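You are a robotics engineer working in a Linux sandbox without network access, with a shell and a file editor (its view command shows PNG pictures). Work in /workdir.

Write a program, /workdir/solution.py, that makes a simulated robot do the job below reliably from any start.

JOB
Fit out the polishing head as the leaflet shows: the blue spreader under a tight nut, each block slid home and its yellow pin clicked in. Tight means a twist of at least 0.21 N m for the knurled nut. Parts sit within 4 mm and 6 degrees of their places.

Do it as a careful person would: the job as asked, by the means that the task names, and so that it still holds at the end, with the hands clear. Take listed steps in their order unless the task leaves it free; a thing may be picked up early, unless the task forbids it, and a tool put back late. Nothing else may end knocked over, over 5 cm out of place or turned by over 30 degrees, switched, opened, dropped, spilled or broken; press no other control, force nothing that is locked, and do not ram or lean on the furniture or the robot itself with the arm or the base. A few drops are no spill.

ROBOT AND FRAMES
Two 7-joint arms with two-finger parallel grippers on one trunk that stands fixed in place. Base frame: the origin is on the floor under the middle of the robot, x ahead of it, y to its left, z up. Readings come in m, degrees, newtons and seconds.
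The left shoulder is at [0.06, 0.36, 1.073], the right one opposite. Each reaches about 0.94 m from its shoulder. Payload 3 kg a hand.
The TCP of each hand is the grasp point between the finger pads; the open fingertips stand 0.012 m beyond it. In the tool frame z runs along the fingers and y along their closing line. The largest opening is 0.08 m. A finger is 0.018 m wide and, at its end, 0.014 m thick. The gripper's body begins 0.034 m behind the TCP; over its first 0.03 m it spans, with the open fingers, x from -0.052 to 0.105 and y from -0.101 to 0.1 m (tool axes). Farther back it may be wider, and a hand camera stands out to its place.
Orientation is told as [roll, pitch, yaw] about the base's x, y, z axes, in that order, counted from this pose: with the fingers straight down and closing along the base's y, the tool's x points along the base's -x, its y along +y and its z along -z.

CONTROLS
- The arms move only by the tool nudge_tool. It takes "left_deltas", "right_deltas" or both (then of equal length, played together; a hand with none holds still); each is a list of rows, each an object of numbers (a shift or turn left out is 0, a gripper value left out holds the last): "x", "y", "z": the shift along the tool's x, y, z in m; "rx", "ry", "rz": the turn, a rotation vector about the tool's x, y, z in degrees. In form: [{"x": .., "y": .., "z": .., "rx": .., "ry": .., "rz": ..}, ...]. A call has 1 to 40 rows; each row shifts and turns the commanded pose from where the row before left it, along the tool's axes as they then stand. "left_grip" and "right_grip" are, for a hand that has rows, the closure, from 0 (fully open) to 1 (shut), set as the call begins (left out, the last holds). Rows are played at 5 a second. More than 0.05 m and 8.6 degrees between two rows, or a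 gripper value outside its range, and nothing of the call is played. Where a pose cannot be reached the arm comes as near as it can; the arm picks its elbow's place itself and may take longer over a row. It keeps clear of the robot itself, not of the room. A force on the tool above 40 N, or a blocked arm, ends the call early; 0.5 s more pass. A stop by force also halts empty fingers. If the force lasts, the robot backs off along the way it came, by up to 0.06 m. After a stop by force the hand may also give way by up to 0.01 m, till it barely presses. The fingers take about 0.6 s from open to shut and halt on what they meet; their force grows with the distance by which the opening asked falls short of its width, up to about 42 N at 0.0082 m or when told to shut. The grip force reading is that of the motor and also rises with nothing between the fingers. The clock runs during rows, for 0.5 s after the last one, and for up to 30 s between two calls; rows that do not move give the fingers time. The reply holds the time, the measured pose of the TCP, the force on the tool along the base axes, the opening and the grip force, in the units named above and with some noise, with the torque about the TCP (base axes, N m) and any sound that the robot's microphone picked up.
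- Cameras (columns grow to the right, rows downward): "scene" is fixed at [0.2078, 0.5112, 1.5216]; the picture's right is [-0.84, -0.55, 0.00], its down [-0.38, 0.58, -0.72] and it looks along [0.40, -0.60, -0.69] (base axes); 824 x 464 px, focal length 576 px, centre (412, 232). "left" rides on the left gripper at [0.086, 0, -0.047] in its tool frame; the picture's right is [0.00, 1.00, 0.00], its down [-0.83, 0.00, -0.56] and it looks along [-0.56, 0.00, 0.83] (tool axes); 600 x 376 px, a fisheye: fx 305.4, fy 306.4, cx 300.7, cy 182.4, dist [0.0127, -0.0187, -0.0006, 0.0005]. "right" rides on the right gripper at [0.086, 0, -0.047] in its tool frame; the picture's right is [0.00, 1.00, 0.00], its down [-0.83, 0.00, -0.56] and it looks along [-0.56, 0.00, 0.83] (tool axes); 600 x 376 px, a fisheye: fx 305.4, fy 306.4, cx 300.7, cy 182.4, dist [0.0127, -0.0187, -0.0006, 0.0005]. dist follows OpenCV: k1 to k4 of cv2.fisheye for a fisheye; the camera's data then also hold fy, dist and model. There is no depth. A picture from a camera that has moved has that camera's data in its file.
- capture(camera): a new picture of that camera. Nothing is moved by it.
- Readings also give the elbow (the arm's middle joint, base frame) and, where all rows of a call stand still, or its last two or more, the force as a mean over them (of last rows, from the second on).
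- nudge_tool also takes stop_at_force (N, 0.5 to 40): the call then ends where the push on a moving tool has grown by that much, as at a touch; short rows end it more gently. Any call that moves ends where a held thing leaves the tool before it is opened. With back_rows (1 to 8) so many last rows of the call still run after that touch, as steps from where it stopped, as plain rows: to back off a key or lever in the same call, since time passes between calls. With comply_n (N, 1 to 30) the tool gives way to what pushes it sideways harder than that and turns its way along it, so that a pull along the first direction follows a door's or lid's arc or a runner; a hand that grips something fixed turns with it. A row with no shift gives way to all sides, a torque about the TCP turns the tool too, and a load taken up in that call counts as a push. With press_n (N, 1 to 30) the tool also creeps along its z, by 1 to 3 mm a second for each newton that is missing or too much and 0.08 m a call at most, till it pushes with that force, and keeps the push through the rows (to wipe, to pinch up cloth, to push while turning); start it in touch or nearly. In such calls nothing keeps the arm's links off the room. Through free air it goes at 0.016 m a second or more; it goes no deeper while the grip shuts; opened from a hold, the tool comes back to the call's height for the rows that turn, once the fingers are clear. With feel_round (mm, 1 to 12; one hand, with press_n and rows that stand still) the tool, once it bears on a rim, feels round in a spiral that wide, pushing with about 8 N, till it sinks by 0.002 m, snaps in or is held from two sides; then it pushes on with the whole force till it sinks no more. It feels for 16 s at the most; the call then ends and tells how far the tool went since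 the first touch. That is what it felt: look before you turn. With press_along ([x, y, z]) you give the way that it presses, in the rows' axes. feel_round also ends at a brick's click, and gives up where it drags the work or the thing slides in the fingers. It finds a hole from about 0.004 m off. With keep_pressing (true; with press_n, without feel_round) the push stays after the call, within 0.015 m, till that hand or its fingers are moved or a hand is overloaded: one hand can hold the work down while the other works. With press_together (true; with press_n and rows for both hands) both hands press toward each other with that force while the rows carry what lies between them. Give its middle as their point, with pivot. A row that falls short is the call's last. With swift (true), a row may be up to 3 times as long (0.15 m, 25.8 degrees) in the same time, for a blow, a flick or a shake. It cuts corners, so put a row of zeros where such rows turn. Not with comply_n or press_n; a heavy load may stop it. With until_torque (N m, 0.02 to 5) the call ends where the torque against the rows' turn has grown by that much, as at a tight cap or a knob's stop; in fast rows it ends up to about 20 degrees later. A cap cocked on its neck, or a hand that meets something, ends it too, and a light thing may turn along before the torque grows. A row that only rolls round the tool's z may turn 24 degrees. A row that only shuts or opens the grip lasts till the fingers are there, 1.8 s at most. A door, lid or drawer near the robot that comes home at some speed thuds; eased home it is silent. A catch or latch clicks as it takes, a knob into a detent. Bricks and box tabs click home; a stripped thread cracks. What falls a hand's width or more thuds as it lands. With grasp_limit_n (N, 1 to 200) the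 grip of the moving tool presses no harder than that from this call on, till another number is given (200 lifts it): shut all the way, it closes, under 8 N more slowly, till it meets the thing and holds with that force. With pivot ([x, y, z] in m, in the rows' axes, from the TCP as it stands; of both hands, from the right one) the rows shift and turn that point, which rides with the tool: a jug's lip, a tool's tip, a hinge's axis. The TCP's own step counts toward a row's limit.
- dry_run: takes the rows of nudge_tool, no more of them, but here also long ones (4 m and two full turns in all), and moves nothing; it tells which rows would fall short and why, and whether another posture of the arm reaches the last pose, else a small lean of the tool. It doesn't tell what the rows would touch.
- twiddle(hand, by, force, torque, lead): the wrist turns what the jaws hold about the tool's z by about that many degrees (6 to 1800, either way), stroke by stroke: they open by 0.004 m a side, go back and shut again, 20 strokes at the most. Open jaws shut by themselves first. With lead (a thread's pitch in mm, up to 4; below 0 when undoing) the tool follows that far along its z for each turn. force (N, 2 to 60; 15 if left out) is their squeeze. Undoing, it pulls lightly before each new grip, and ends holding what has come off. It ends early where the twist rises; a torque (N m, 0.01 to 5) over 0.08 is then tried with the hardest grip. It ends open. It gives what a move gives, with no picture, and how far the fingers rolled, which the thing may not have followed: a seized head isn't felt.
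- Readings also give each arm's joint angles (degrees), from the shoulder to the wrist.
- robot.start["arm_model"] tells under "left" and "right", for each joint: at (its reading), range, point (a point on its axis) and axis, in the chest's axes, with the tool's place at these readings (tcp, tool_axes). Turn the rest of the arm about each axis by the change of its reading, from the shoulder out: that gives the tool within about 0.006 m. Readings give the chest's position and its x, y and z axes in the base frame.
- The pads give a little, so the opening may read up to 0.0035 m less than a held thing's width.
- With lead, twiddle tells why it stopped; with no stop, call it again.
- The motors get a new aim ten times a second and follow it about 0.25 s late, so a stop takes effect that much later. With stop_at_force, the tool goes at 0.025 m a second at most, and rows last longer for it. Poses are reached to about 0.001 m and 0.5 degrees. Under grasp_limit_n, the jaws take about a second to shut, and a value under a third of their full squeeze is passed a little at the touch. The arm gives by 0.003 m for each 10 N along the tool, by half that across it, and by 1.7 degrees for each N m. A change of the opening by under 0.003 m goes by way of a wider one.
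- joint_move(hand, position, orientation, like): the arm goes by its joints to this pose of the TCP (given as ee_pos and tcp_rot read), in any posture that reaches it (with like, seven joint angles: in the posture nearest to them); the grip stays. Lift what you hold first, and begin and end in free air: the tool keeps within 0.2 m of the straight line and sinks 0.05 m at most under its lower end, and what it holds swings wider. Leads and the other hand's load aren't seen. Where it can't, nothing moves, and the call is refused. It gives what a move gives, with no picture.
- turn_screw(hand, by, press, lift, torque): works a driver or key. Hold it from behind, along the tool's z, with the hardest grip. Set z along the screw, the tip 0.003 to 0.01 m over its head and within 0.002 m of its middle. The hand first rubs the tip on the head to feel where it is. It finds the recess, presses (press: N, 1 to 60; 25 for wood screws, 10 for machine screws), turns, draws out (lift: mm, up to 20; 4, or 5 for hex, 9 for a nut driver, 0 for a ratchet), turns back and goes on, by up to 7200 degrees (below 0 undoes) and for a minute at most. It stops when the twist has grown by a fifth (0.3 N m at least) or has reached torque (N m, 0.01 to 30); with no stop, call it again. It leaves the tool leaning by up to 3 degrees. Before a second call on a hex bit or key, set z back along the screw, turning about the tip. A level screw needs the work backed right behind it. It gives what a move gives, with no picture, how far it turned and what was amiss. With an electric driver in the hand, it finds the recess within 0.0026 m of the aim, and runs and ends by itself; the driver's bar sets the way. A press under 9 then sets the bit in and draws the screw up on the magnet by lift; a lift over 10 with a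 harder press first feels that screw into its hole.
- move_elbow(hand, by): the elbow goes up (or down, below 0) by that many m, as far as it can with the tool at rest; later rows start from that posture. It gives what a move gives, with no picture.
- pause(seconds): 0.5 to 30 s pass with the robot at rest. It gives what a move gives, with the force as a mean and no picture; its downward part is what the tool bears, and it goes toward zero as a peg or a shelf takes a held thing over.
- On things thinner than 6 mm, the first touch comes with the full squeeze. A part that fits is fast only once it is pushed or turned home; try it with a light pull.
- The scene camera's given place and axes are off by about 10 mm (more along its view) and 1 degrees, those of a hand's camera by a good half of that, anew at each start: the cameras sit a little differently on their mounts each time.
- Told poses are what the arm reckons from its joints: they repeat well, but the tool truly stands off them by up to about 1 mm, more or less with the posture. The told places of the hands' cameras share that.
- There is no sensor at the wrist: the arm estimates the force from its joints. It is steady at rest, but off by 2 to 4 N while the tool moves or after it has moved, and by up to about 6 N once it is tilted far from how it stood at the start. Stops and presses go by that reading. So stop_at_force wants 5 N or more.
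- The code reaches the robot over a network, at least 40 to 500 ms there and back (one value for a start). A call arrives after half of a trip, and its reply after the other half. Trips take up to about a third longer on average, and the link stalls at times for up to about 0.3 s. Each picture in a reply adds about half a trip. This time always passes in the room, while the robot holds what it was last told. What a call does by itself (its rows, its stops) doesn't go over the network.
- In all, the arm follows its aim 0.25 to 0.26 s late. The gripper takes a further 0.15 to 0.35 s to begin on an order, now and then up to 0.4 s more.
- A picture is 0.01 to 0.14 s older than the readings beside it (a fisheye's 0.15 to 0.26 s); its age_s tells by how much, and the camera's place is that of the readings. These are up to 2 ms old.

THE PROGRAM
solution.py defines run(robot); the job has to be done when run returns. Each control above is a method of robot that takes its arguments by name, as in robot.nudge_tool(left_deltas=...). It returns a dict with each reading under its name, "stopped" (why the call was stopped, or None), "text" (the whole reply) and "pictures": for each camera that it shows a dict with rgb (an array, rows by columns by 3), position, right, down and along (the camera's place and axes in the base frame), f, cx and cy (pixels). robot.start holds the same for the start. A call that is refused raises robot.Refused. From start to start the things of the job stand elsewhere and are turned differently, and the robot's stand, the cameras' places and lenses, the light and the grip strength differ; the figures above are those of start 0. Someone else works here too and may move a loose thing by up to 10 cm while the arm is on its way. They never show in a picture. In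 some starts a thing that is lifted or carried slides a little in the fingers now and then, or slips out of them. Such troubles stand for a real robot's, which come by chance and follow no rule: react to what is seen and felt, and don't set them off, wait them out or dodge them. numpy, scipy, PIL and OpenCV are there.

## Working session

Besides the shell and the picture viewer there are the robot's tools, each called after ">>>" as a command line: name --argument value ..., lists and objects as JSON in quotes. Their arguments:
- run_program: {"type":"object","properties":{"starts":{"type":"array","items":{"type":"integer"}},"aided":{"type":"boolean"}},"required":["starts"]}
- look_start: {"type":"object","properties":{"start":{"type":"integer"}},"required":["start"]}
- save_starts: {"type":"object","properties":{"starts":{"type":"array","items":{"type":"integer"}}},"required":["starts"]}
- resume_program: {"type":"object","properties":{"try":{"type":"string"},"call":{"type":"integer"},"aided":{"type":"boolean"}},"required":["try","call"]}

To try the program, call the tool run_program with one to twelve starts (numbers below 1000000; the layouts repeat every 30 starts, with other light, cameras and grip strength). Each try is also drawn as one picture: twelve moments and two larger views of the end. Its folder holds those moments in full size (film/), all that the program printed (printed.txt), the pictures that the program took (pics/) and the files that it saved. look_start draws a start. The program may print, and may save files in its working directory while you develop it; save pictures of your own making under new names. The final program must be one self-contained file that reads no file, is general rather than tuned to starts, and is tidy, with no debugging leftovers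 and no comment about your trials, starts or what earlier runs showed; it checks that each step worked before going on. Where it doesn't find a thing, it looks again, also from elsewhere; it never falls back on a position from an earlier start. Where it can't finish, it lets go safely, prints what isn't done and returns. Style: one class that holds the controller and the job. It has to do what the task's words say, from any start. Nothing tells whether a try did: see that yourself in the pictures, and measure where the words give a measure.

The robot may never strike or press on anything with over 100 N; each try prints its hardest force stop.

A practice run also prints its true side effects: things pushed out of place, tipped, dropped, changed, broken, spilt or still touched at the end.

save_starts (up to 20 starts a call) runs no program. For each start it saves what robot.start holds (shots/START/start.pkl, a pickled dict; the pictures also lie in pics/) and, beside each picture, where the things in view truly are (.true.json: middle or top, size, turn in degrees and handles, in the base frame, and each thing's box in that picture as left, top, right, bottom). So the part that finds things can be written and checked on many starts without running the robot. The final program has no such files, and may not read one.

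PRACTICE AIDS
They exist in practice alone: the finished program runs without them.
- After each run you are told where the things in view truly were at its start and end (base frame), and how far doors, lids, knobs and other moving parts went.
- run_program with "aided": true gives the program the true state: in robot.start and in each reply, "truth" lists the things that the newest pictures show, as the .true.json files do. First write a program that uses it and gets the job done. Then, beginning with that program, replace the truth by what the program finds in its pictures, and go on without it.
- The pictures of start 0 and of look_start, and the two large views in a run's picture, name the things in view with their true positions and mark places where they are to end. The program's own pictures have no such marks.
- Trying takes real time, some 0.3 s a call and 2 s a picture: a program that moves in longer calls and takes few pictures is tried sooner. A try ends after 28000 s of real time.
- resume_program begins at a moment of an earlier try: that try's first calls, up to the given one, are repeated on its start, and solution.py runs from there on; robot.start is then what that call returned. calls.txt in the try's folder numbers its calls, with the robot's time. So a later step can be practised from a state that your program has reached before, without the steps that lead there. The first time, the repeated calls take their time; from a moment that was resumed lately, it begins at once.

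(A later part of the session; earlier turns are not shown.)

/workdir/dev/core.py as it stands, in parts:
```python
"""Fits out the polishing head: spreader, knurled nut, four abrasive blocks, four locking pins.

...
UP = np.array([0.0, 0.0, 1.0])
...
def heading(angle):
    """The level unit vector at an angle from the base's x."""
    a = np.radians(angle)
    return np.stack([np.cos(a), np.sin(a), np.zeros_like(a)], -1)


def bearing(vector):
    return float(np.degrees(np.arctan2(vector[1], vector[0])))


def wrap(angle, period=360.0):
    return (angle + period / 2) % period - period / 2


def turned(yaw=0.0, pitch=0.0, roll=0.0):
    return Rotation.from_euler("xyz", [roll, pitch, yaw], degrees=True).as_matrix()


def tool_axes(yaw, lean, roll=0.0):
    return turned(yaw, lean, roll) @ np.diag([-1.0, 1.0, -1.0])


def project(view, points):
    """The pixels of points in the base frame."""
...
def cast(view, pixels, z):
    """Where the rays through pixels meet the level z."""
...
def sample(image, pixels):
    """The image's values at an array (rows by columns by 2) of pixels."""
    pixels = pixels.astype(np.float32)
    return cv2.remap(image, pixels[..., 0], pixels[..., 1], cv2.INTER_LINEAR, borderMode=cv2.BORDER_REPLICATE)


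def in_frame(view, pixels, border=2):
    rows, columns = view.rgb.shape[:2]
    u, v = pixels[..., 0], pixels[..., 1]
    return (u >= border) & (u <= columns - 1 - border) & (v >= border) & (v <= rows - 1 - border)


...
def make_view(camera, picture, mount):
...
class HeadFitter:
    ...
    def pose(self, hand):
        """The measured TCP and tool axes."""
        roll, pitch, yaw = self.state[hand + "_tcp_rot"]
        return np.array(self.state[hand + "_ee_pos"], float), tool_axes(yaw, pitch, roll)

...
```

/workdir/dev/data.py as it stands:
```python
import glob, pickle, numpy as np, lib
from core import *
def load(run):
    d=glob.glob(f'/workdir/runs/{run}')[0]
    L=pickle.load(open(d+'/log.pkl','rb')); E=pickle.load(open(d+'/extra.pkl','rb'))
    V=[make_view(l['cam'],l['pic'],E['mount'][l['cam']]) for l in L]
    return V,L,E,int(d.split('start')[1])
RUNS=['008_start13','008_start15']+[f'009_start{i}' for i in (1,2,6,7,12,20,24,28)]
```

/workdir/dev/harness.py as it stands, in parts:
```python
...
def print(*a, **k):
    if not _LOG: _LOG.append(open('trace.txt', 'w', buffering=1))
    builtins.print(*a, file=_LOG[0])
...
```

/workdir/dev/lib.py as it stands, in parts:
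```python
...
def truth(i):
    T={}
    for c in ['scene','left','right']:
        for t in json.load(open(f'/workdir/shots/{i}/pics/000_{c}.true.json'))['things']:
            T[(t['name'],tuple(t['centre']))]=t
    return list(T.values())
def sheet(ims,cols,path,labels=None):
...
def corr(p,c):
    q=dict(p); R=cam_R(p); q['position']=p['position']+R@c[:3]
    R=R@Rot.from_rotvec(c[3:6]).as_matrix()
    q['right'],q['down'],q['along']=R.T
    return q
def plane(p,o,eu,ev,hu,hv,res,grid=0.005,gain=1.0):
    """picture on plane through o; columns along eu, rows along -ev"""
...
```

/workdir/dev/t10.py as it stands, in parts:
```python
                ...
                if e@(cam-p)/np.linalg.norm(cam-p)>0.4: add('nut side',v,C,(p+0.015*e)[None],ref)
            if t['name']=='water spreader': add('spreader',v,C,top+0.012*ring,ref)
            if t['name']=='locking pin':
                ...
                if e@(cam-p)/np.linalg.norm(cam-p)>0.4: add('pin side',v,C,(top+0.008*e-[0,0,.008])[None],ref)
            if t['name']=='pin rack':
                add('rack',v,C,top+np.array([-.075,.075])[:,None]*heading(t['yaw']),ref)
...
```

View /workdir/v/a.png

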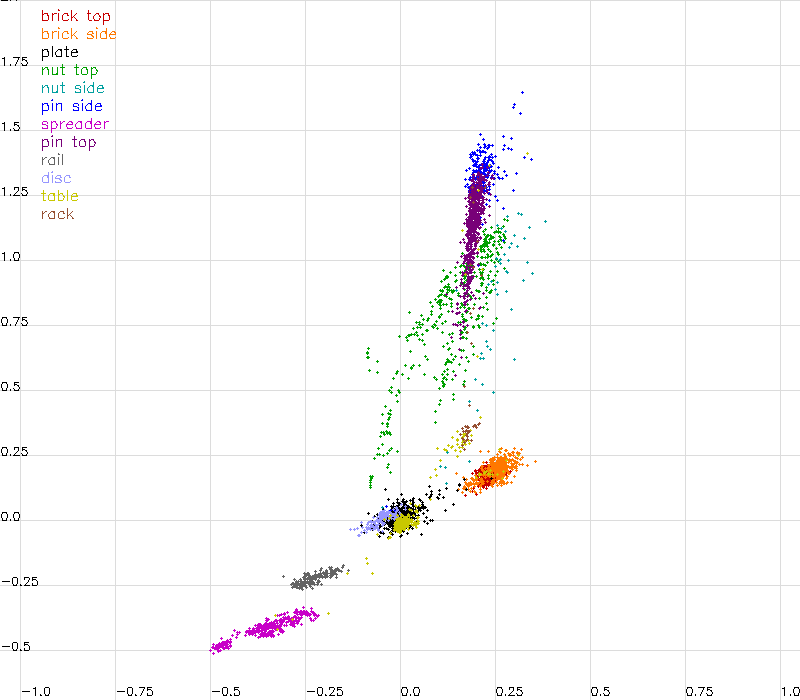

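```bash
cd /workdir/dev; cat > see.py <<'E'
from core import *
import core

def ramp(value, low, high):
    return np.clip((value - low) / (high - low), 0.0, 1.0)

def ring(radius, z):
    return radius * heading(np.arange(0.0, 360.0, 15.0)) + z * UP

def rectangle(x, y, z):
    return np.array([[x, y, z], [-x, y, z], [-x, -y, z], [x, -y, z]])

KINDS = {
    "spreader": Record(colour="blue", hull=np.r_[ring(0.023, 0), ring(0.023, 0.009)], rest=0.0, yaws=[0]),
    "nut": Record(colour="yellow", hull=np.r_[ring(0.015, 0), ring(0.015, 0.016)], rest=0.0, yaws=[0]),
    "block": Record(colour="brown", hull=np.r_[rectangle(0.021, 0.017, 0.0045), rectangle(0.0205, 0.015, 0.036)], rest=0.0, yaws=range(0,180,15)),
    "pin": Record(colour="yellow", hull=np.r_[ring(0.006, 0.013), ring(0.008, 0.019), ring(0.008, 0.036)], rest=0.009, yaws=[0]),
    "rack": Record(colour="tan", hull=np.r_[rectangle(0.085, 0.022, 0), rectangle(0.085, 0.022, 0.022)], rest=0.0, yaws=range(0,180,6)),
}

def tints(rgb):
    level = np.log(cv2.GaussianBlur(rgb.astype(np.float32), (0, 0), 0.8) + 6)
    return level[..., :2] - level[..., 1:]

def colour_masks(rgb, white):
    red, yellow = np.moveaxis(tints(rgb) - white, -1, 0)
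    glint = ramp(rgb[..., 0].astype(np.float32), 235, 252)
    masks = {"blue": ramp(-yellow, 0.2, 0.36),
             "yellow": ramp(yellow * (1 + 2.5 * glint), 0.4, 0.8),
             "brown": ramp(red + yellow, 0.12, 0.3) * (1 - ramp(np.abs(yellow - red + 0.05), 0.08, 0.16)),
             "tan": ramp(yellow, 0.1, 0.26) * ramp(yellow - red, 0.02, 0.1),
             "salmon": ramp(red, 0.28, 0.36) * ramp(red - yellow, 0.1, 0.18)}
    return {name: mask.astype(np.float32) for name, mask in masks.items()}

def outline(view, hull, place, axes, count=72):
    """Points of a convex part, in its own frame, along its outline in a picture; their pixels and normals."""
    pixels = project(view, place + hull @ axes.T)
    order = cv2.convexHull(pixels.astype(np.float32), returnPoints=False)[:, 0]
    order = np.r_[order, order[0]]
    sides = np.diff(pixels[order], axis=0)
    run = np.r_[0, np.cumsum(np.hypot(*sides.T) + 1e-9)]
    along = (np.arange(count) + 0.5) * run[-1] / count
    points = np.stack([np.interp(along, run, column) for column in hull[order].T], -1)
    normals = sides[np.searchsorted(run, along) - 1] @ np.array([[0, -1], [1, 0]])
    return points, project(view, place + points @ axes.T), normals / np.linalg.norm(normals, axis=1, keepdims=True)

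def pixel_size(view, point):
    return np.linalg.norm(point - view.origin) / view.focal[0]

def likeness(view, kind, place, axes):
    """From 0 to 1: how well the part's colour fills its outline and ends there."""
    _, pixels, normals = outline(view, kind.hull, place, axes)
    margin = max(2.0, 0.002 / pixel_size(view, place))
    middle = pixels.mean(0)
    probes = np.array([pixels + margin * normals, pixels - margin * normals, middle + 0.65 * (pixels - middle)])
    outside, inside, core = sample(view.masks[kind.colour], probes) * in_frame(view, probes[0])
    return float(np.mean(inside * (1 - outside)) * (0.5 + 0.5 * core.mean()))

def fit_outline(view, kind, posed, spread, reaches=(0.008, 0.004, 0.002, 0.0015)):
    """Moves a part until its outline lies on the edge of its colour. posed maps shifts to a pose."""
    shifts = np.zeros(len(spread))
    for reach in reaches:
        place, axes = posed(shifts)
        points, pixels, normals = outline(view, kind.hull, place, axes)
        steps = np.linspace(-1, 1, 41) * max(3.0, reach / pixel_size(view, place))
        probes = pixels[:, None] + steps[None, :, None] * normals[:, None]
        profile = sample(view.masks[kind.colour], probes) - 0.5
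        falls = (profile[:, :-1] > 0) & (profile[:, 1:] <= 0) & in_frame(view, probes[:, 1:])
        found = np.flatnonzero(falls.any(1))
        if len(found) < 12:
            break
        at = np.argmin(np.where(falls, np.abs(steps[:-1]), np.inf), axis=1)[found]
        before, after = profile[found, at], profile[found, at + 1]
        edges = pixels[found] + (steps[at] + (steps[1] - steps[0]) * before / (before - after))[:, None] * normals[found]

        def misfit(x):
            place, axes = posed(x)
            return np.r_[np.sum((project(view, place + points[found] @ axes.T) - edges) * normals[found], 1), x / spread]

        shifts = least_squares(misfit, shifts, loss="cauchy", f_scale=steps[-1] / 4, x_scale=spread, max_nfev=8).x
    return posed(shifts)

def fit_standing(view, kind, place, yaw):
    return fit_outline(view, kind, lambda x: (place + [x[0], x[1], 0], turned(yaw + x[2])), np.array([0.02, 0.02, 30.0]))

def detect(view, bench):
    found = []
    for name, kind in KINDS.items():
        _, _, stats, centres = cv2.connectedComponentsWithStats((view.masks[kind.colour] > 0.5).astype(np.uint8))
        height = kind.hull[:, 2].mean()
        for area, centre in zip(stats[1:, 4], centres[1:]):
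            if area < 40: continue
            place = cast(view, centre, bench + kind.rest + height) - height * UP
            if np.linalg.norm(place - view.origin) > 0.6:
                continue
            expected = cv2.contourArea(outline(view, kind.hull, place, np.eye(3))[1].astype(np.float32))
            if not 0.4 < area / expected < 1.6:
                continue
            yaw = max(kind.yaws, key=lambda yaw: likeness(view, kind, place, turned(yaw)))
            place, axes = fit_standing(view, kind, place, yaw)
            found.append(Record(kind=name, place=place, axes=axes, score=likeness(view, kind, place, axes)))
    return found
E
cat > t11.py <<'E'
from data import *
from see import *
import time,sys
NAME={'water spreader':'spreader','knurled nut':'nut','abrasive block':'block','locking pin':'pin','pin rack':'rack'}
err={k:[] for k in KINDS}; fp=[]; ims=[]
t0=time.time(); n=0
for r in RUNS:
    V,L,E,i=load(r); c,yaw=E['heads']['right']; T=[t for t in lib.truth(i) if t['name'] in NAME]
    white={}; cnt=[0]*len(T)
    for k,v in enumerate(V[:-1]):
        white.setdefault(v.camera,np.median(tints(v.rgb)[:260].reshape(-1,2),0))
        v.masks=colour_masks(v.rgb,white[v.camera]); n+=1
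        im=v.rgb.copy()
        for d in detect(v,0.72):
            if d.score<0.4: continue
            m=[j for j,t in enumerate(T) if NAME[t['name']]==d.kind and np.hypot(*(np.array(t['centre'])-d.place)[:2])<0.012]
            cv2.polylines(im,[(outline(v,KINDS[d.kind].hull,d.place,d.axes)[1]*16).astype(np.int32)],True,(0,255,0) if m else (255,0,0),1,cv2.LINE_AA,4)
            if m:
                t=T[m[0]]; e=(d.place-t['centre'])[:2]; u=(d.place-v.origin)[:2]; u/=np.linalg.norm(u); cnt[m[0]]+=d.score>0.6
                err[d.kind].append([d.score,1000*np.hypot(*e),1000*e@u,abs(wrap(bearing(d.axes[:,0])-t['yaw'],180)) if d.kind in('block','rack') else 0,np.linalg.norm(d.place-v.origin)])
            else: fp.append((i,k,d.kind,round(d.score,2),(d.place-c)[:2].round(2).tolist()))
        if (i,k) in eval(sys.argv[1]): ims.append(im)
    print(i,[(NAME[t['name']][0],int(x)) for t,x in zip(T,cnt)].__repr__().replace("'",''))
print((time.time()-t0)/n)
for k,e in err.items():
    e=np.array(e); g=e[e[:,0]>0.6]; print(k,len(e),len(g),'score',np.percentile(e[:,0],[10,50,90]).round(2),'err',np.percentile(g[:,1],[50,90,100]).round(1),'radial',g[:,2].mean().round(2),'yaw',np.percentile(g[:,3],[50,90,100]).round(1))
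print(len(fp),[f for f in fp if f[3]>0.5])
lib.sheet(ims,3,'/workdir/v/a.png')
E
python t11.py "[(13,1),(13,3),(13,14),(24,1),(24,14),(1,13)]"
```

```text
13 [(s, 9), (b, 11), (b, 8), (b, 4), (b, 8), (n, 0), (p, 12), (p, 9), (p, 9), (p, 10), (r, 8)]
15 [(s, 2), (b, 6), (b, 6), (b, 4), (b, 9), (n, 1), (p, 4), (p, 5), (p, 5), (p, 6)]
1 [(s, 8), (b, 11), (b, 11), (b, 6), (b, 2), (n, 1), (p, 11), (p, 10), (p, 9), (p, 8), (r, 8)]
2 [(s, 3), (b, 12), (b, 8), (b, 5), (b, 7), (n, 1), (p, 9), (p, 8), (p, 9), (p, 10), (r, 4)]
6 [(s, 12), (b, 5), (b, 8), (b, 9), (b, 10), (n, 0), (p, 9), (p, 9), (p, 7), (p, 6), (r, 6)]
7 [(s, 11), (b, 6), (b, 14), (b, 10), (b, 8), (n, 0), (p, 10), (p, 9), (p, 7), (p, 6), (r, 5)]
12 [(s, 12), (b, 10), (b, 4), (b, 5), (b, 8), (n, 1), (p, 13), (p, 13), (p, 9), (p, 10), (r, 4)]
20 [(s, 12), (b, 10), (b, 8), (b, 4), (b, 8), (n, 1), (p, 11), (p, 11), (p, 9), (p, 9), (r, 6)]
24 [(s, 6), (b, 10), (b, 11), (b, 5), (b, 6), (n, 2), (p, 10), (p, 6), (p, 7), (p, 10)]
28 [(s, 3), (b, 6), (b, 4), (b, 5), (b, 10), (n, 2), (p, 10), (p, 9), (p, 9), (p, 9)]
0.19528378327687582
spreader 103 78 score [0.49 0.76 0.94] err [1.1 2.4 4.2] radial 0.16 yaw [0. 0. 0.]
nut 69 9 score [0.43 0.54 0.63] err [1.7 3.2 4.5] radial 0.43 yaw [0. 0. 0.]
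block 346 302 score [0.56 0.88 0.97] err [1.4 3.  7.1] radial 0.2 yaw [ 1.1  4.1 77. ]
pin 380 352 score [0.69 0.99 1.  ] err [1.3 2.3 4.4] radial -0.33 yaw [0. 0. 0.]
rack 57 41 score [0.47 0.7  0.9 ] err [1.9 3.3 4.1] radial 1.45 yaw [0.3 0.9 1.2]
115 [(13, 7, 'pin', 0.59, [-0.11, 0.37]), (13, 8, 'pin', 0.55, [-0.12, 0.37]), (15, 0, 'pin', 0.67, [-0.08, 0.33]), (15, 3, 'block', 0.61, [0.46, 0.02]), (15, 3, 'pin', 0.61, [0.42, -0.1]), (15, 4, 'rack', 0.53, [-0.2, -0.06]), (15, 6, 'pin', 0.62, [-0.09, 0.33]), (15, 6, 'rack', 0.83, [-0.2, -0.06]), (15, 7, 'pin', 0.58, [-0.08, 0.34]), (15, 8, 'pin', 0.91, [0.4, 0.06]), (15, 8, 'rack', 0.72, [-0.2, -0.06]), (15, 10, 'block', 0.58, [0.33, -0.02]), (15, 10, 'pin', 0.52, [0.42, -0.17]), (15, 13, 'rack', 0.87, [-0.2, -0.06]), (1, 3, 'block', 0.55, [0.36, -0.0]), (1, 8, 'rack', 0.66, [-0.16, -0.06]), (2, 0, 'pin', 0.74, [-0.2, 0.17]), (2, 1, 'pin', 0.58, [-0.18, 0.17]), (2, 2, 'block', 0.72, [0.36, -0.15]), (2, 3, 'block', 0.63, [0.39, -0.09]), (2, 3, 'pin', 0.51, [0.37, -0.12]), (2, 6, 'pin', 0.66, [-0.19, 0.18]), (2, 7, 'pin', 0.55, [-0.18, 0.18]), (2, 9, 'pin', 0.54, [0.35, -0.11]), (2, 11, 'pin', 0.54, [-0.17, 0.17]), (6, 0, 'pin', 0.68, [-0.1, -0.12]), (6, 2, 'pin', 0.51, [-0.08, -0.1]), (6, 3, 'block', 0.57, [0.33, 0.01]), (6, 5, 'pin', 0.53, [-0.06, -0.11]), (6, 9, 'block', 0.51, [0.33, -0.0]), (6, 9, 'pin', 0.53, [-0.09, -0.11]), (6, 13, 'pin', 0.65, [-0.09, -0.09]), (7, 0, 'pin', 0.71, [0.02, 0.12]), (7, 1, 'pin', 0.6, [0.04, 0.12]), (7, 2, 'block', 0.64, [0.41, -0.07]), (7, 2, 'pin', 0.6, [0.04, 0.13]), (7, 2, 'pin', 0.97, [0.5, 0.04]), (7, 5, 'pin', 0.6, [0.05, 0.11]), (7, 8, 'pin', 0.64, [0.03, 0.14]), (7, 12, 'pin', 0.6, [0.04, 0.12]), (7, 13, 'pin', 0.58, [0.03, 0.14]), (12, 1, 'pin', 0.58, [-0.05, 0.23]), (12, 2,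 'block', 0.78, [0.39, -0.14]), (12, 3, 'block', 0.56, [0.43, -0.07]), (12, 3, 'pin', 0.64, [0.42, -0.1]), (12, 5, 'pin', 0.54, [-0.04, 0.23]), (12, 6, 'pin', 0.63, [-0.05, 0.23]), (12, 7, 'pin', 0.63, [-0.05, 0.23]), (12, 8, 'pin', 0.64, [-0.05, 0.24]), (20, 2, 'block', 0.65, [0.41, -0.13]), (20, 3, 'block', 0.61, [0.33, 0.02]), (20, 9, 'block', 0.54, [0.32, 0.01]), (20, 10, 'rack', 0.63, [-0.18, -0.08]), (24, 0, 'pin', 0.61, [-0.09, 0.14]), (24, 0, 'rack', 0.67, [-0.11, -0.03]), (24, 2, 'block', 0.62, [0.34, -0.16]), (24, 2, 'pin', 0.92, [0.42, 0.03]), (24, 3, 'pin', 0.53, [0.35, -0.12]), (24, 6, 'rack', 0.52, [-0.11, -0.03]), (24, 7, 'pin', 0.92, [0.27, 0.06]), (24, 8, 'rack', 0.64, [-0.11, -0.03]), (24, 9, 'block', 0.53, [0.34, -0.1]), (24, 12, 'pin', 0.66, [-0.07, 0.12]), (28, 0, 'rack', 0.74, [-0.2, -0.08]), (28, 1, 'pin', 0.52, [-0.14, 0.09]), (28, 3, 'block', 0.56, [0.35, 0.03]), (28, 4, 'pin', 0.56, [-0.12, 0.08]), (28, 6, 'rack', 0.62, [-0.19, -0.08]), (28, 8, 'rack', 0.91, [-0.2, -0.08]), (28, 9, 'pin', 0.61, [-0.13, 0.08]), (28, 11, 'pin', 0.59, [-0.12, 0.1]), (28, 11, 'rack', 0.61, [-0.2, -0.08]), (28, 13, 'pin', 0.63, [-0.14, 0.12]), (28, 13, 'rack', 0.77, [-0.19, -0.08]), (28, 14, 'pin', 0.61, [-0.13, 0.11])]
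```

View /workdir/v/a.png

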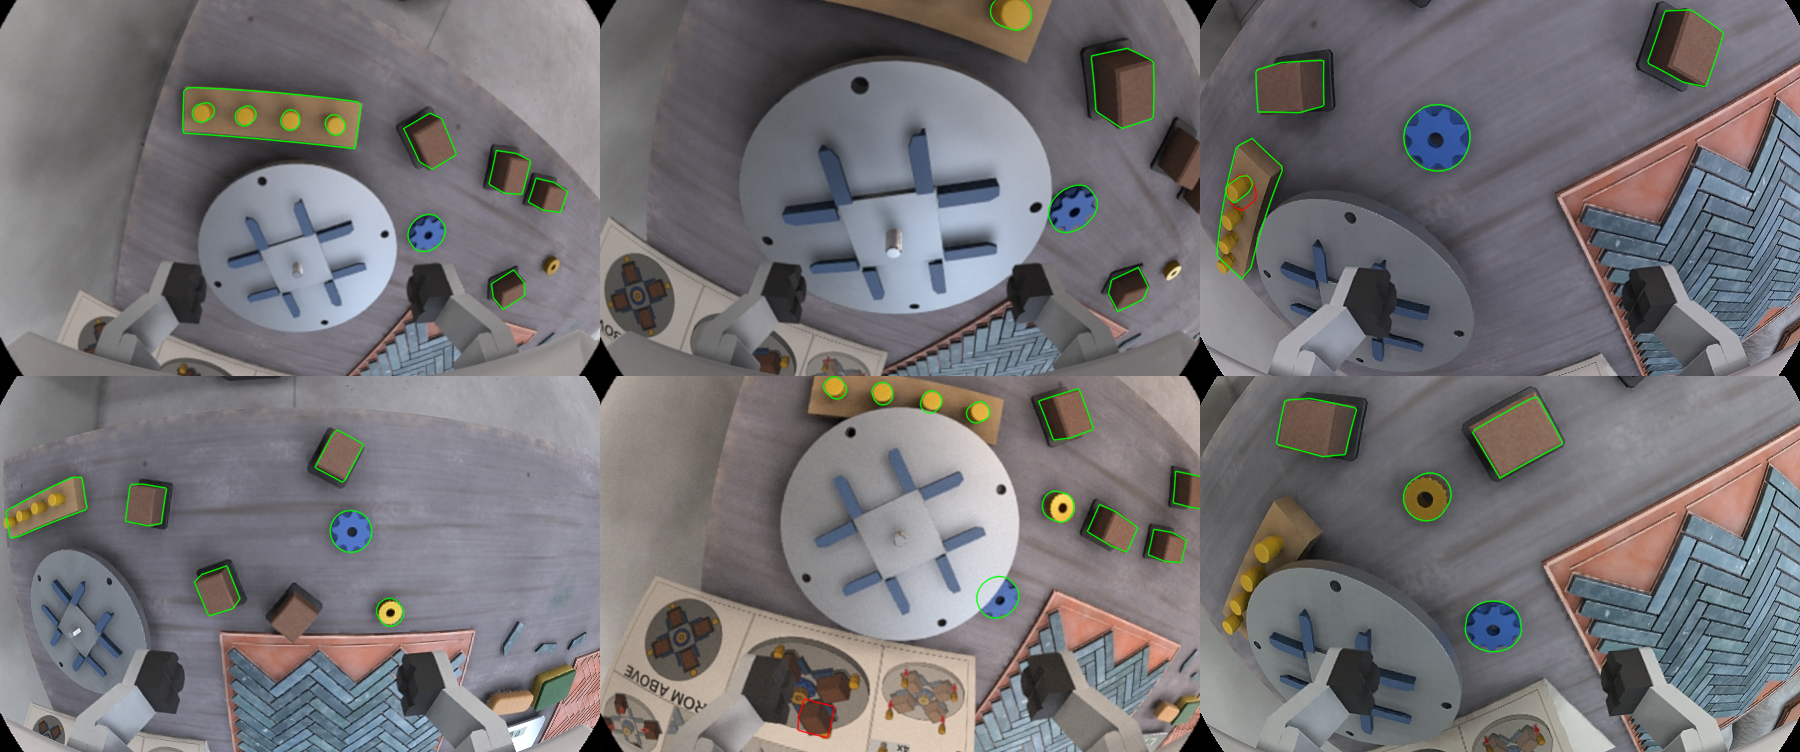

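```bash
cd /workdir/dev; cat > t12.py <<'E'
from data import *
from see import *
ims=[]
def crop(v,p,half,masks):
    uv=project(v,p); s=half/pixel_size(v,p); g=np.linspace(-s,s,150)
    P=np.stack(np.broadcast_arrays(uv[0]+g[None,:],uv[1]+g[:,None]),-1)
    a=sample(v.rgb,P); m=np.dstack([sample(v.masks[k],P) for k in masks])
    return np.vstack([a,(m*255).astype(np.uint8)])
for r in RUNS:
    V,L,E,i=load(r); T=lib.truth(i); white={}
    p=np.array([t for t in T if t['name']=='knurled nut'][0]['centre'])
    for v in V[:-1]: white.setdefault(v.camera,np.median(tints(v.rgb)[:260].reshape(-1,2),0))
    W=[v for v in V[:-1] if in_frame(v,project(v,p),25) and project(v,p)[1]<260]
    W.sort(key=lambda v:np.linalg.norm(v.origin-p))
    for v in W[:3]:
        v.masks=colour_masks(v.rgb,white[v.camera]); ims.append(crop(v,p,0.028,('yellow','tan','brown')))
lib.sheet(ims,10,'/workdir/v/a.png')
E
python t12.py
```

```text
(no output)
```

View /workdir/v/a.png

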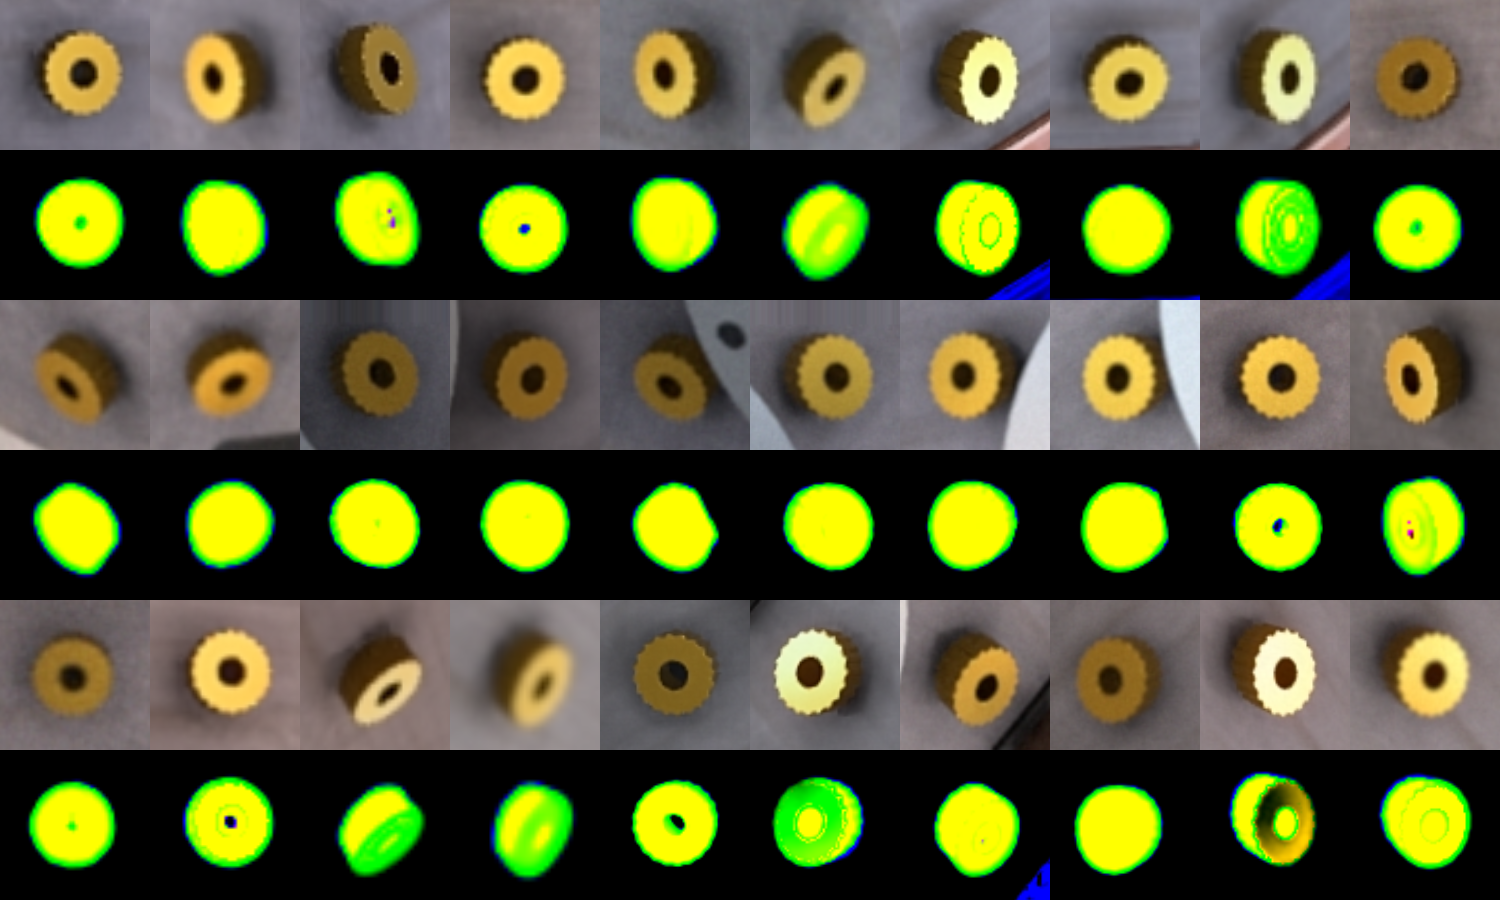

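```bash
cd /workdir/dev; cat > t13.py <<'E'
from data import *
from see import *
V,L,E,i=load('009_start24'); v=V[14]
v.masks=colour_masks(v.rgb,np.median(tints(V[8].rgb)[:260].reshape(-1,2),0))
for d in detect(v,0.72):
    k=KINDS[d.kind]
    _, pixels, normals = outline(v, k.hull, d.place, d.axes)
    steps=np.arange(-6,7)
    print(d.kind,d.place.round(4),round(d.score,2),round(1000*pixel_size(v,d.place),2),sample(v.masks[k.colour],pixels[:,None]+steps[None,:,None]*normals[:,None]).mean(0).round(2))
E
python t13.py
```

```text
spreader [0.7336 0.0051 0.72  ] 0.77 0.85 [1.   1.   0.95 0.84 0.74 0.53 0.13 0.   0.   0.   0.   0.   0.  ]
nut [0.617  0.0234 0.72  ] 0.65 0.72 [0.9  0.81 0.72 0.66 0.57 0.3  0.04 0.   0.   0.   0.   0.   0.  ]
block [0.6133 0.094  0.72  ] 0.68 0.69 [1.   1.   1.   1.   1.   0.96 0.78 0.54 0.42 0.32 0.29 0.26 0.1 ]
block [ 0.5304 -0.0126  0.72  ] 0.81 0.79 [0.96 0.95 0.94 0.91 0.84 0.69 0.47 0.25 0.12 0.04 0.   0.   0.  ]
block [1.0698 0.2782 0.72  ] 0.04 1.79 [0.21 0.2  0.19 0.17 0.15 0.14 0.12 0.11 0.1  0.1  0.09 0.08 0.07]
rack [ 0.5798 -0.1268  0.72  ] 0.28 0.98 [0.46 0.47 0.46 0.44 0.42 0.37 0.22 0.1  0.08 0.08 0.08 0.09 0.09]
```

```bash
cd /workdir/dev; cat >> t13.py <<'E'
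im=cv2.resize(v.rgb,None,fx=4,fy=4,interpolation=cv2.INTER_CUBIC)
m=cv2.resize((np.dstack([v.masks[k] for k in ('yellow','tan','brown')])*255).astype(np.uint8),None,fx=4,fy=4,interpolation=cv2.INTER_LINEAR)
for d in detect(v,0.72):
    for x in (im,m): cv2.polylines(x,[((outline(v,KINDS[d.kind].hull,d.place,d.axes)[1]*4+1.5)*16).astype(np.int32)],True,(255,0,255),1,cv2.LINE_AA,4)
lib.sheet([im[:660,250:1550],m[:660,250:1550]],1,'/workdir/v/a.png')
E
python t13.py >/dev/null
```

```text
(no output)
```

View /workdir/v/a.png

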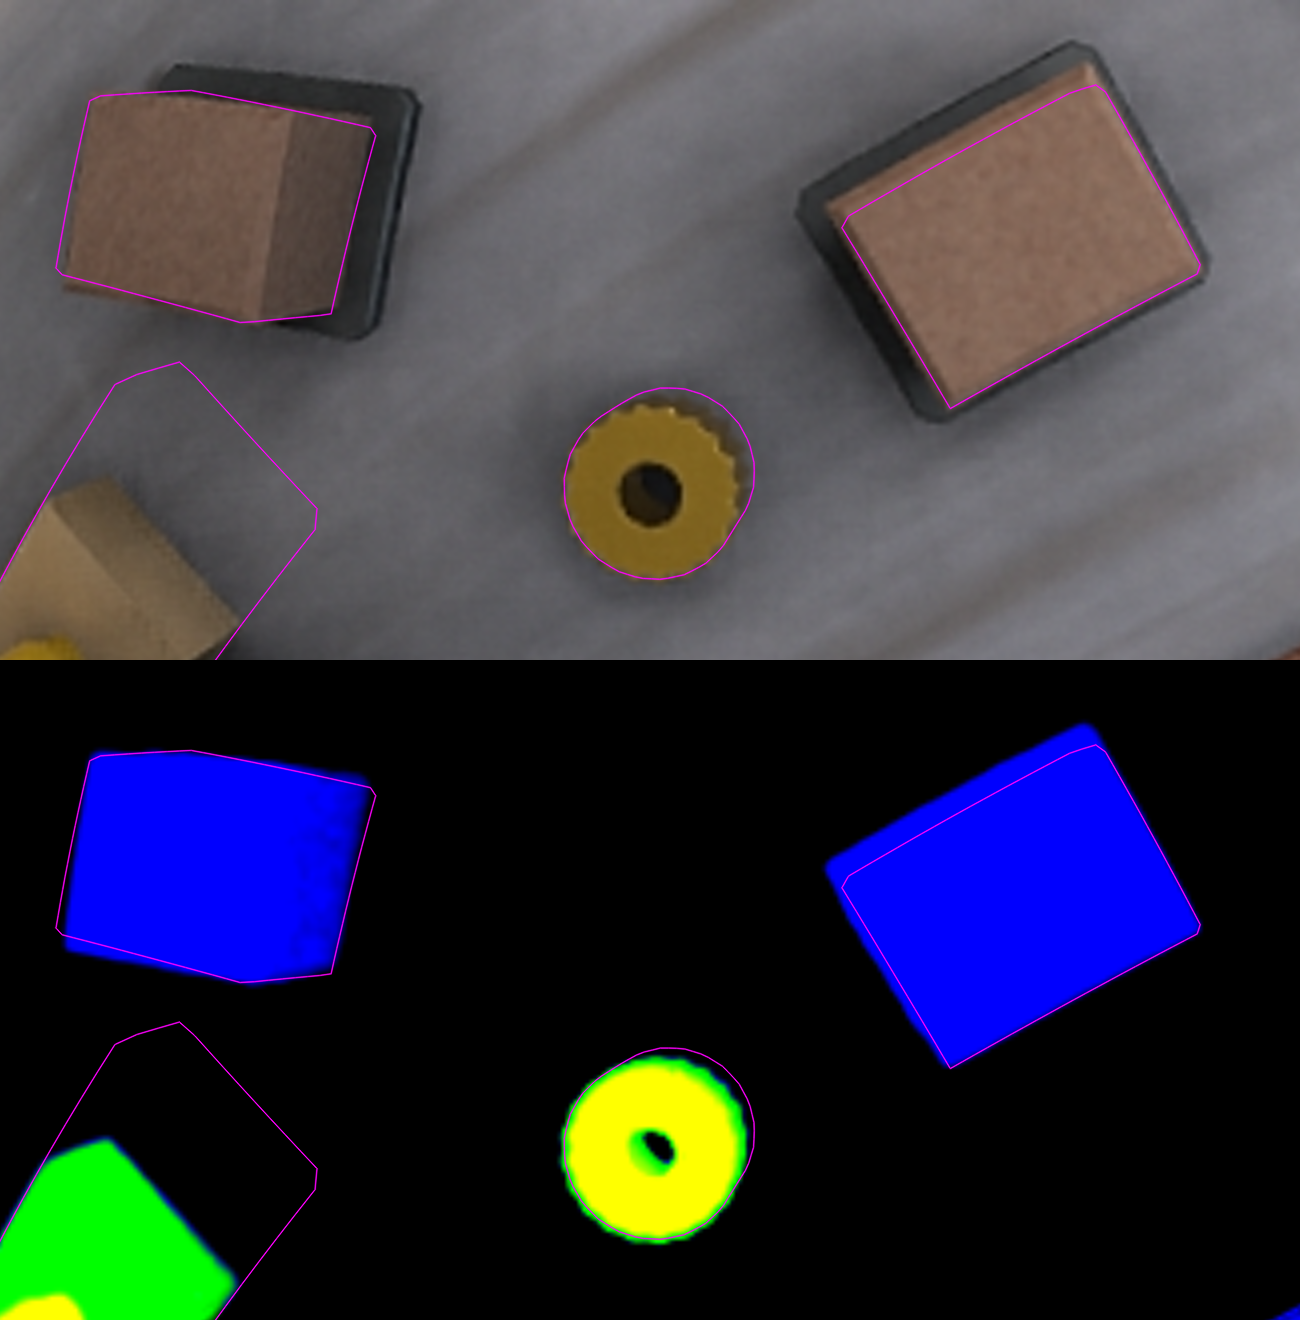

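```bash
cd /workdir/dev; python - <<'E'
from lib import *
for r in ('005','006'):
    L=pickle.load(open(f'/workdir/runs/{r}_start0/log.pkl','rb'))
    print([(i,l['tag']) for i,l in enumerate(L)], L[0].keys())
print(pickle.load(open('cal0.pkl','rb')))
E
```

```text
[(0, 'hand side'), (1, 'hand side2'), (2, 'hand cam'), (3, 'over spr'), (4, 'at spr'), (5, 'gripped'), (6, 'spr over stud'), (7, 'spr down'), (8, 'spr felt'), (9, 'spr on'), (10, 'over nut'), (11, 'gripped'), (12, 'nut over stud'), (13, 'nut down'), (14, 'nut twiddled'), (15, 'nut twiddled'), (16, 'nut on')] dict_keys(['tag', 'cam', 'pic', 'state', 'truth'])
[(0, 'over blk'), (1, 'gripped'), (2, 'blk over'), (3, 'blk down'), (4, 'blk slid'), (5, 'blk home'), (6, 'over pin'), (7, 'gripped'), (8, 'pin in hand'), (9, 'pin over'), (10, 'pin down'), (11, 'pin felt'), (12, 'pin on')] dict_keys(['tag', 'cam', 'pic', 'state', 'truth'])
(array([ 0.74466942, -0.1742529 ,  0.76354712,  0.78629086,  0.09388793]), array([-0.00123908, -0.00274444, -0.00201918, -0.00633243, -0.01090912,
       -0.00172878]))
```

```bash
cd /workdir/dev; python - <<'E'
from lib import *
A=pickle.load(open('/workdir/runs/005_start0/log.pkl','rb')); B=pickle.load(open('/workdir/runs/006_start0/log.pkl','rb'))
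ims=[cv2.resize(l['pic']['rgb'][150:376,180:420],None,fx=1.8,fy=1.8,interpolation=cv2.INTER_CUBIC) for l in (A[6],A[11],A[12],A[15],B[2],B[4],B[8],B[11])]
sheet(ims,4,'/workdir/v/a.png')
E
```

```text
(no output)
```

View /workdir/v/a.png

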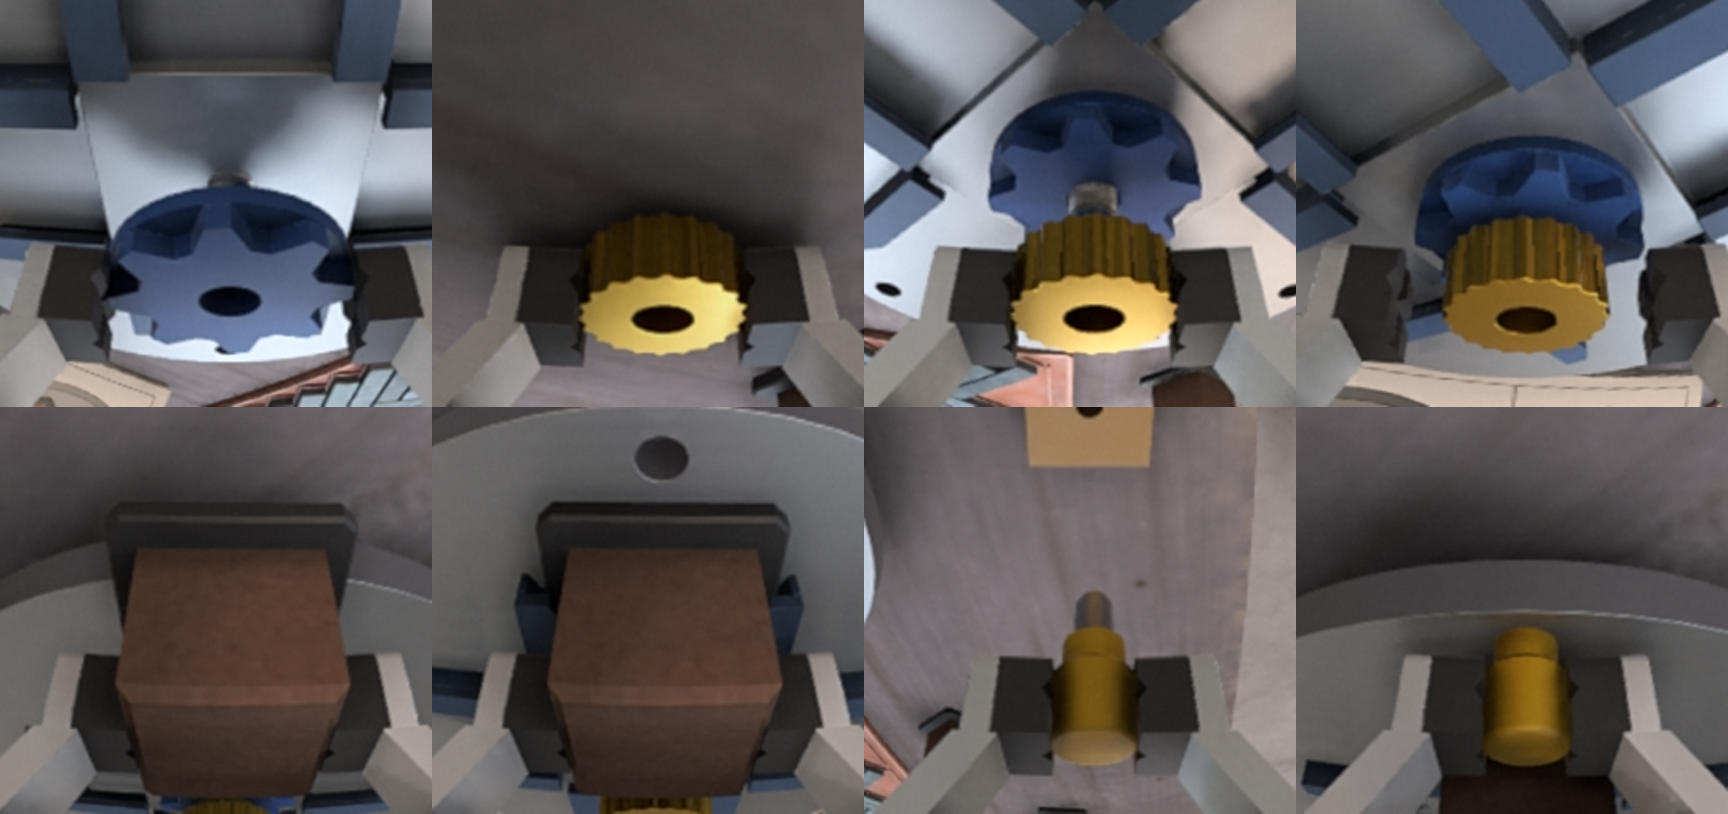

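```bash
cd /workdir/dev; python - <<'E'
s=open('see.py').read()
a=s.index('def fit_outline'); b=s.index('def fit_standing')
s=s[:a]+'''def colour_edges(view, kind, place, axes, reach):
    """Where the part's colour ends near its outline: points of the part, normals, and the edge's pixels."""
    points, pixels, normals = outline(view, kind.hull, place, axes)
    steps = np.linspace(-1, 1, 41) * max(3.0, reach / pixel_size(view, place))
    probes = pixels[:, None] + steps[None, :, None] * normals[:, None]
    profile = sample(view.masks[kind.colour], probes) - 0.5
    falls = (profile[:, :-1] > 0) & (profile[:, 1:] <= 0) & in_frame(view, probes[:, 1:])
    found = np.flatnonzero(falls.any(1))
    at = np.argmin(np.where(falls, np.abs(steps[:-1]), np.inf), axis=1)[found]
    before, after = profile[found, at], profile[found, at + 1]
    offsets = steps[at] + (steps[1] - steps[0]) * before / (before - after)
    return points[found], normals[found], pixels[found] + offsets[:, None] * normals[found]

def fit_outline(view, kind, posed, spread, reaches=(0.008, 0.004, 0.002, 0.0015)):
    """Moves a part until its outline lies on the edge of its colour. posed maps shifts to a pose."""
    def misfit(x):
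        place, axes = posed(x)
        return np.r_[np.sum((project(view, place + points @ axes.T) - edges) * normals, 1), x / spread]

    shifts = np.zeros(len(spread))
    for reach in reaches:
        points, normals, edges = colour_edges(view, kind, *posed(shifts), reach)
        if len(points) >= 12:
            scale = max(0.7, 0.25 * reach / pixel_size(view, posed(shifts)[0]))
            shifts = least_squares(misfit, shifts, loss="cauchy", f_scale=scale, x_scale=spread, max_nfev=8).x
    return posed(shifts)

'''+s[b:]
s=s.replace('''"yellow": ramp(yellow * (1 + 2.5 * glint), 0.4, 0.8),''','''"yellow": ramp(yellow, 0.45, 0.75),
             "brass": ramp(yellow * (1 + 3 * glint), 0.15, 0.45),''').replace('"nut": Record(colour="yellow"','"nut": Record(colour="brass"')
open('see.py','w').write(s)
E
cat > t14.py <<'E'
from data import *
from see import *
import sys
NAME={'water spreader':'spreader','knurled nut':'nut','abrasive block':'block','locking pin':'pin','pin rack':'rack'}
SH={'nut':(lambda p:np.r_[ring(p[0],p[1]),ring(p[0],.016)],[15,4]),
 'block':(lambda p:np.r_[rectangle(p[0],p[1],p[2]),rectangle(p[0],p[1],.036-p[3]),rectangle(p[0]-p[3],p[1]-p[3],.036)],[21,17,5,2]),
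 'spreader':(lambda p:np.r_[ring(p[0],0),ring(p[0],.003),ring(p[1],.009)],[23,20]),
 'pin':(lambda p:np.r_[ring(p[2],p[3]),ring(p[0],p[1]),ring(p[0],.035),ring(p[0]-.001,.036)],[8,19,6,13])}
obs={k:[] for k in SH}
for r in RUNS:
    V,L,E,i=load(r); c,yaw=E['heads']['right']; T=[t for t in lib.truth(i) if t['name'] in NAME]; white={}
    for v in V[:-1]:
        white.setdefault(v.camera,np.median(tints(v.rgb)[:260].reshape(-1,2),0))
        for t in T:
            k=NAME[t['name']]; p=np.r_[t['centre'][:2],t['foot_top_z'][0]]
            if k in SH and np.linalg.norm(p-v.origin)<(0.3 if k=='nut' else .25) and in_frame(v,project(v,p),35) and project(v,p)[1]<235 and np.hypot(*(p-c)[:2])>0.155:
                if not hasattr(v,'masks'): v.masks=colour_masks(v.rgb,white[v.camera])
                obs[k].append((v,p,t['yaw']))
cal=pickle.load(open('cal0.pkl','rb'))[1]
A=pickle.load(open('/workdir/runs/005_start0/log.pkl','rb')); B=pickle.load(open('/workdir/runs/006_start0/log.pkl','rb'))
T0=lib.truth(0); w0=np.median(tints(A[3]['pic']['rgb'])[:260].reshape(-1,2),0)
for k,ls in (('spreader',(A[3],A[4],A[5])),('nut',(A[10],A[11])),('block',(B[0],B[1])),('pin',(B[6],B[7]))):
    for l in ls:
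        v=make_view('right',l['pic'],cal); v.masks=colour_masks(v.rgb,w0); tcp=np.array(l['state']['right_ee_pos'])
        t=min([t for t in T0 if NAME.get(t['name'])==k],key=lambda t:np.hypot(*(tcp-t['centre'])[:2]))
        obs[k]+=[(v,np.r_[t['centre'][:2],t['foot_top_z'][0]],t['yaw'])]*2
for k,(fn,p) in SH.items():
    O=obs[k][-6:]+obs[k][:-6][::max(1,len(obs[k])//25)]; p=np.array(p)/1000; kind=KINDS[k]
    for it in range(4):
        kind.hull=fn(p); data=[]; errs=[]
        for v,pl,yaw in O:
            place,axes=fit_standing(v,kind,pl,yaw); pts,nrm,edges=colour_edges(v,kind,place,axes,0.002); data.append((v,place,axes,edges)); errs.append((place-pl)[:2])
        def res(q):
            out=[]
            for j,(v,place,axes,edges) in enumerate(data):
                px=outline(v,fn(q[:len(p)]),place+np.r_[q[len(p)+2*j:len(p)+2*j+2],0],axes,100); 
                out.append(np.max((edges[:,None]-px[1][None])[...,0]*px[2][None,:,0]+(edges[:,None]-px[1][None])[...,1]*px[2][None,:,1]-0.02*np.linalg.norm(edges[:,None]-px[1][None],axis=2),axis=1))
            return np.concatenate(out)
        q=np.r_[p,np.zeros(2*len(O))]
        for _ in range(2):
            r0=res(q); J=np.stack([(res(q+1e-4*e)-r0)/1e-4 for e in np.eye(len(q))],1); w=1/np.sqrt(1+(r0/.7)**2)
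            q=q+np.linalg.lstsq(np.r_[J*w[:,None],300*np.eye(len(q))],np.r_[-r0*w,np.zeros(len(q))],rcond=None)[0]
        p=q[:len(p)]
    print(k,len(O),(p*1000).round(2),'res',np.abs(r0).mean().round(2),'err',np.median(np.hypot(*np.array(errs).T)*1000).round(2),(np.array(errs[:6])*1000).round(1).tolist())
E
time python t14.py
```

```text
nut 16 [14.79  4.06] res 0.46 err 2.03 [[-1.5, -2.0], [-0.3, -2.2], [-1.4, 0.2], [-1.4, 0.2], [-1.9, -0.7], [-1.9, -0.7]]
block 24 [21.   17.06  5.66  1.96] res 0.43 err 0.93 [[-1.0, 1.5], [-0.6, 1.8], [-0.6, 0.5], [-0.6, 0.5], [-1.2, 0.8], [-1.2, 0.8]]
spreader 11 [23.   19.31] res 0.97 err 0.98 [[0.2, 0.9], [0.2, 0.9], [0.5, 0.9], [0.5, 0.9], [0.4, 1.0], [0.4, 1.0]]
pin 14 [ 8.01 21.04  5.92 12.6 ] res 0.46 err 1.1 [[-0.9, 0.4], [0.4, -2.1], [-0.1, -0.2], [-0.1, -0.2], [-0.7, -13.0], [-0.7, -13.0]]
real	0m16.431s
user	0m19.077s
sys	0m0.436s
```

```bash
cd /workdir/dev
python - <<'E'
from lib import *
from core import tool_axes
A=pickle.load(open('/workdir/runs/005_start0/log.pkl','rb')); B=pickle.load(open('/workdir/runs/006_start0/log.pkl','rb'))
cal=pickle.load(open('cal0.pkl','rb'))[1]
l=B[8]; s=l['state']; r=s['right_tcp_rot']; R=tool_axes(r[2],r[1],r[0]); o=np.array(s['right_ee_pos'])
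a=plane(corr(l['pic'],cal),o+0.009*R[:,0],R[:,1],-R[:,2],(-0.06,0.06),(-0.02,0.04),0.00015,gain=1.3)
print(s['right_grip_width'],[ (l['cam']) for l in A[:3]])
sheet([a,A[0]['pic']['rgb'],A[1]['pic']['rgb']],2,'/workdir/v/a.png')
E
```

```text
0.015 ['left', 'left', 'left']
```

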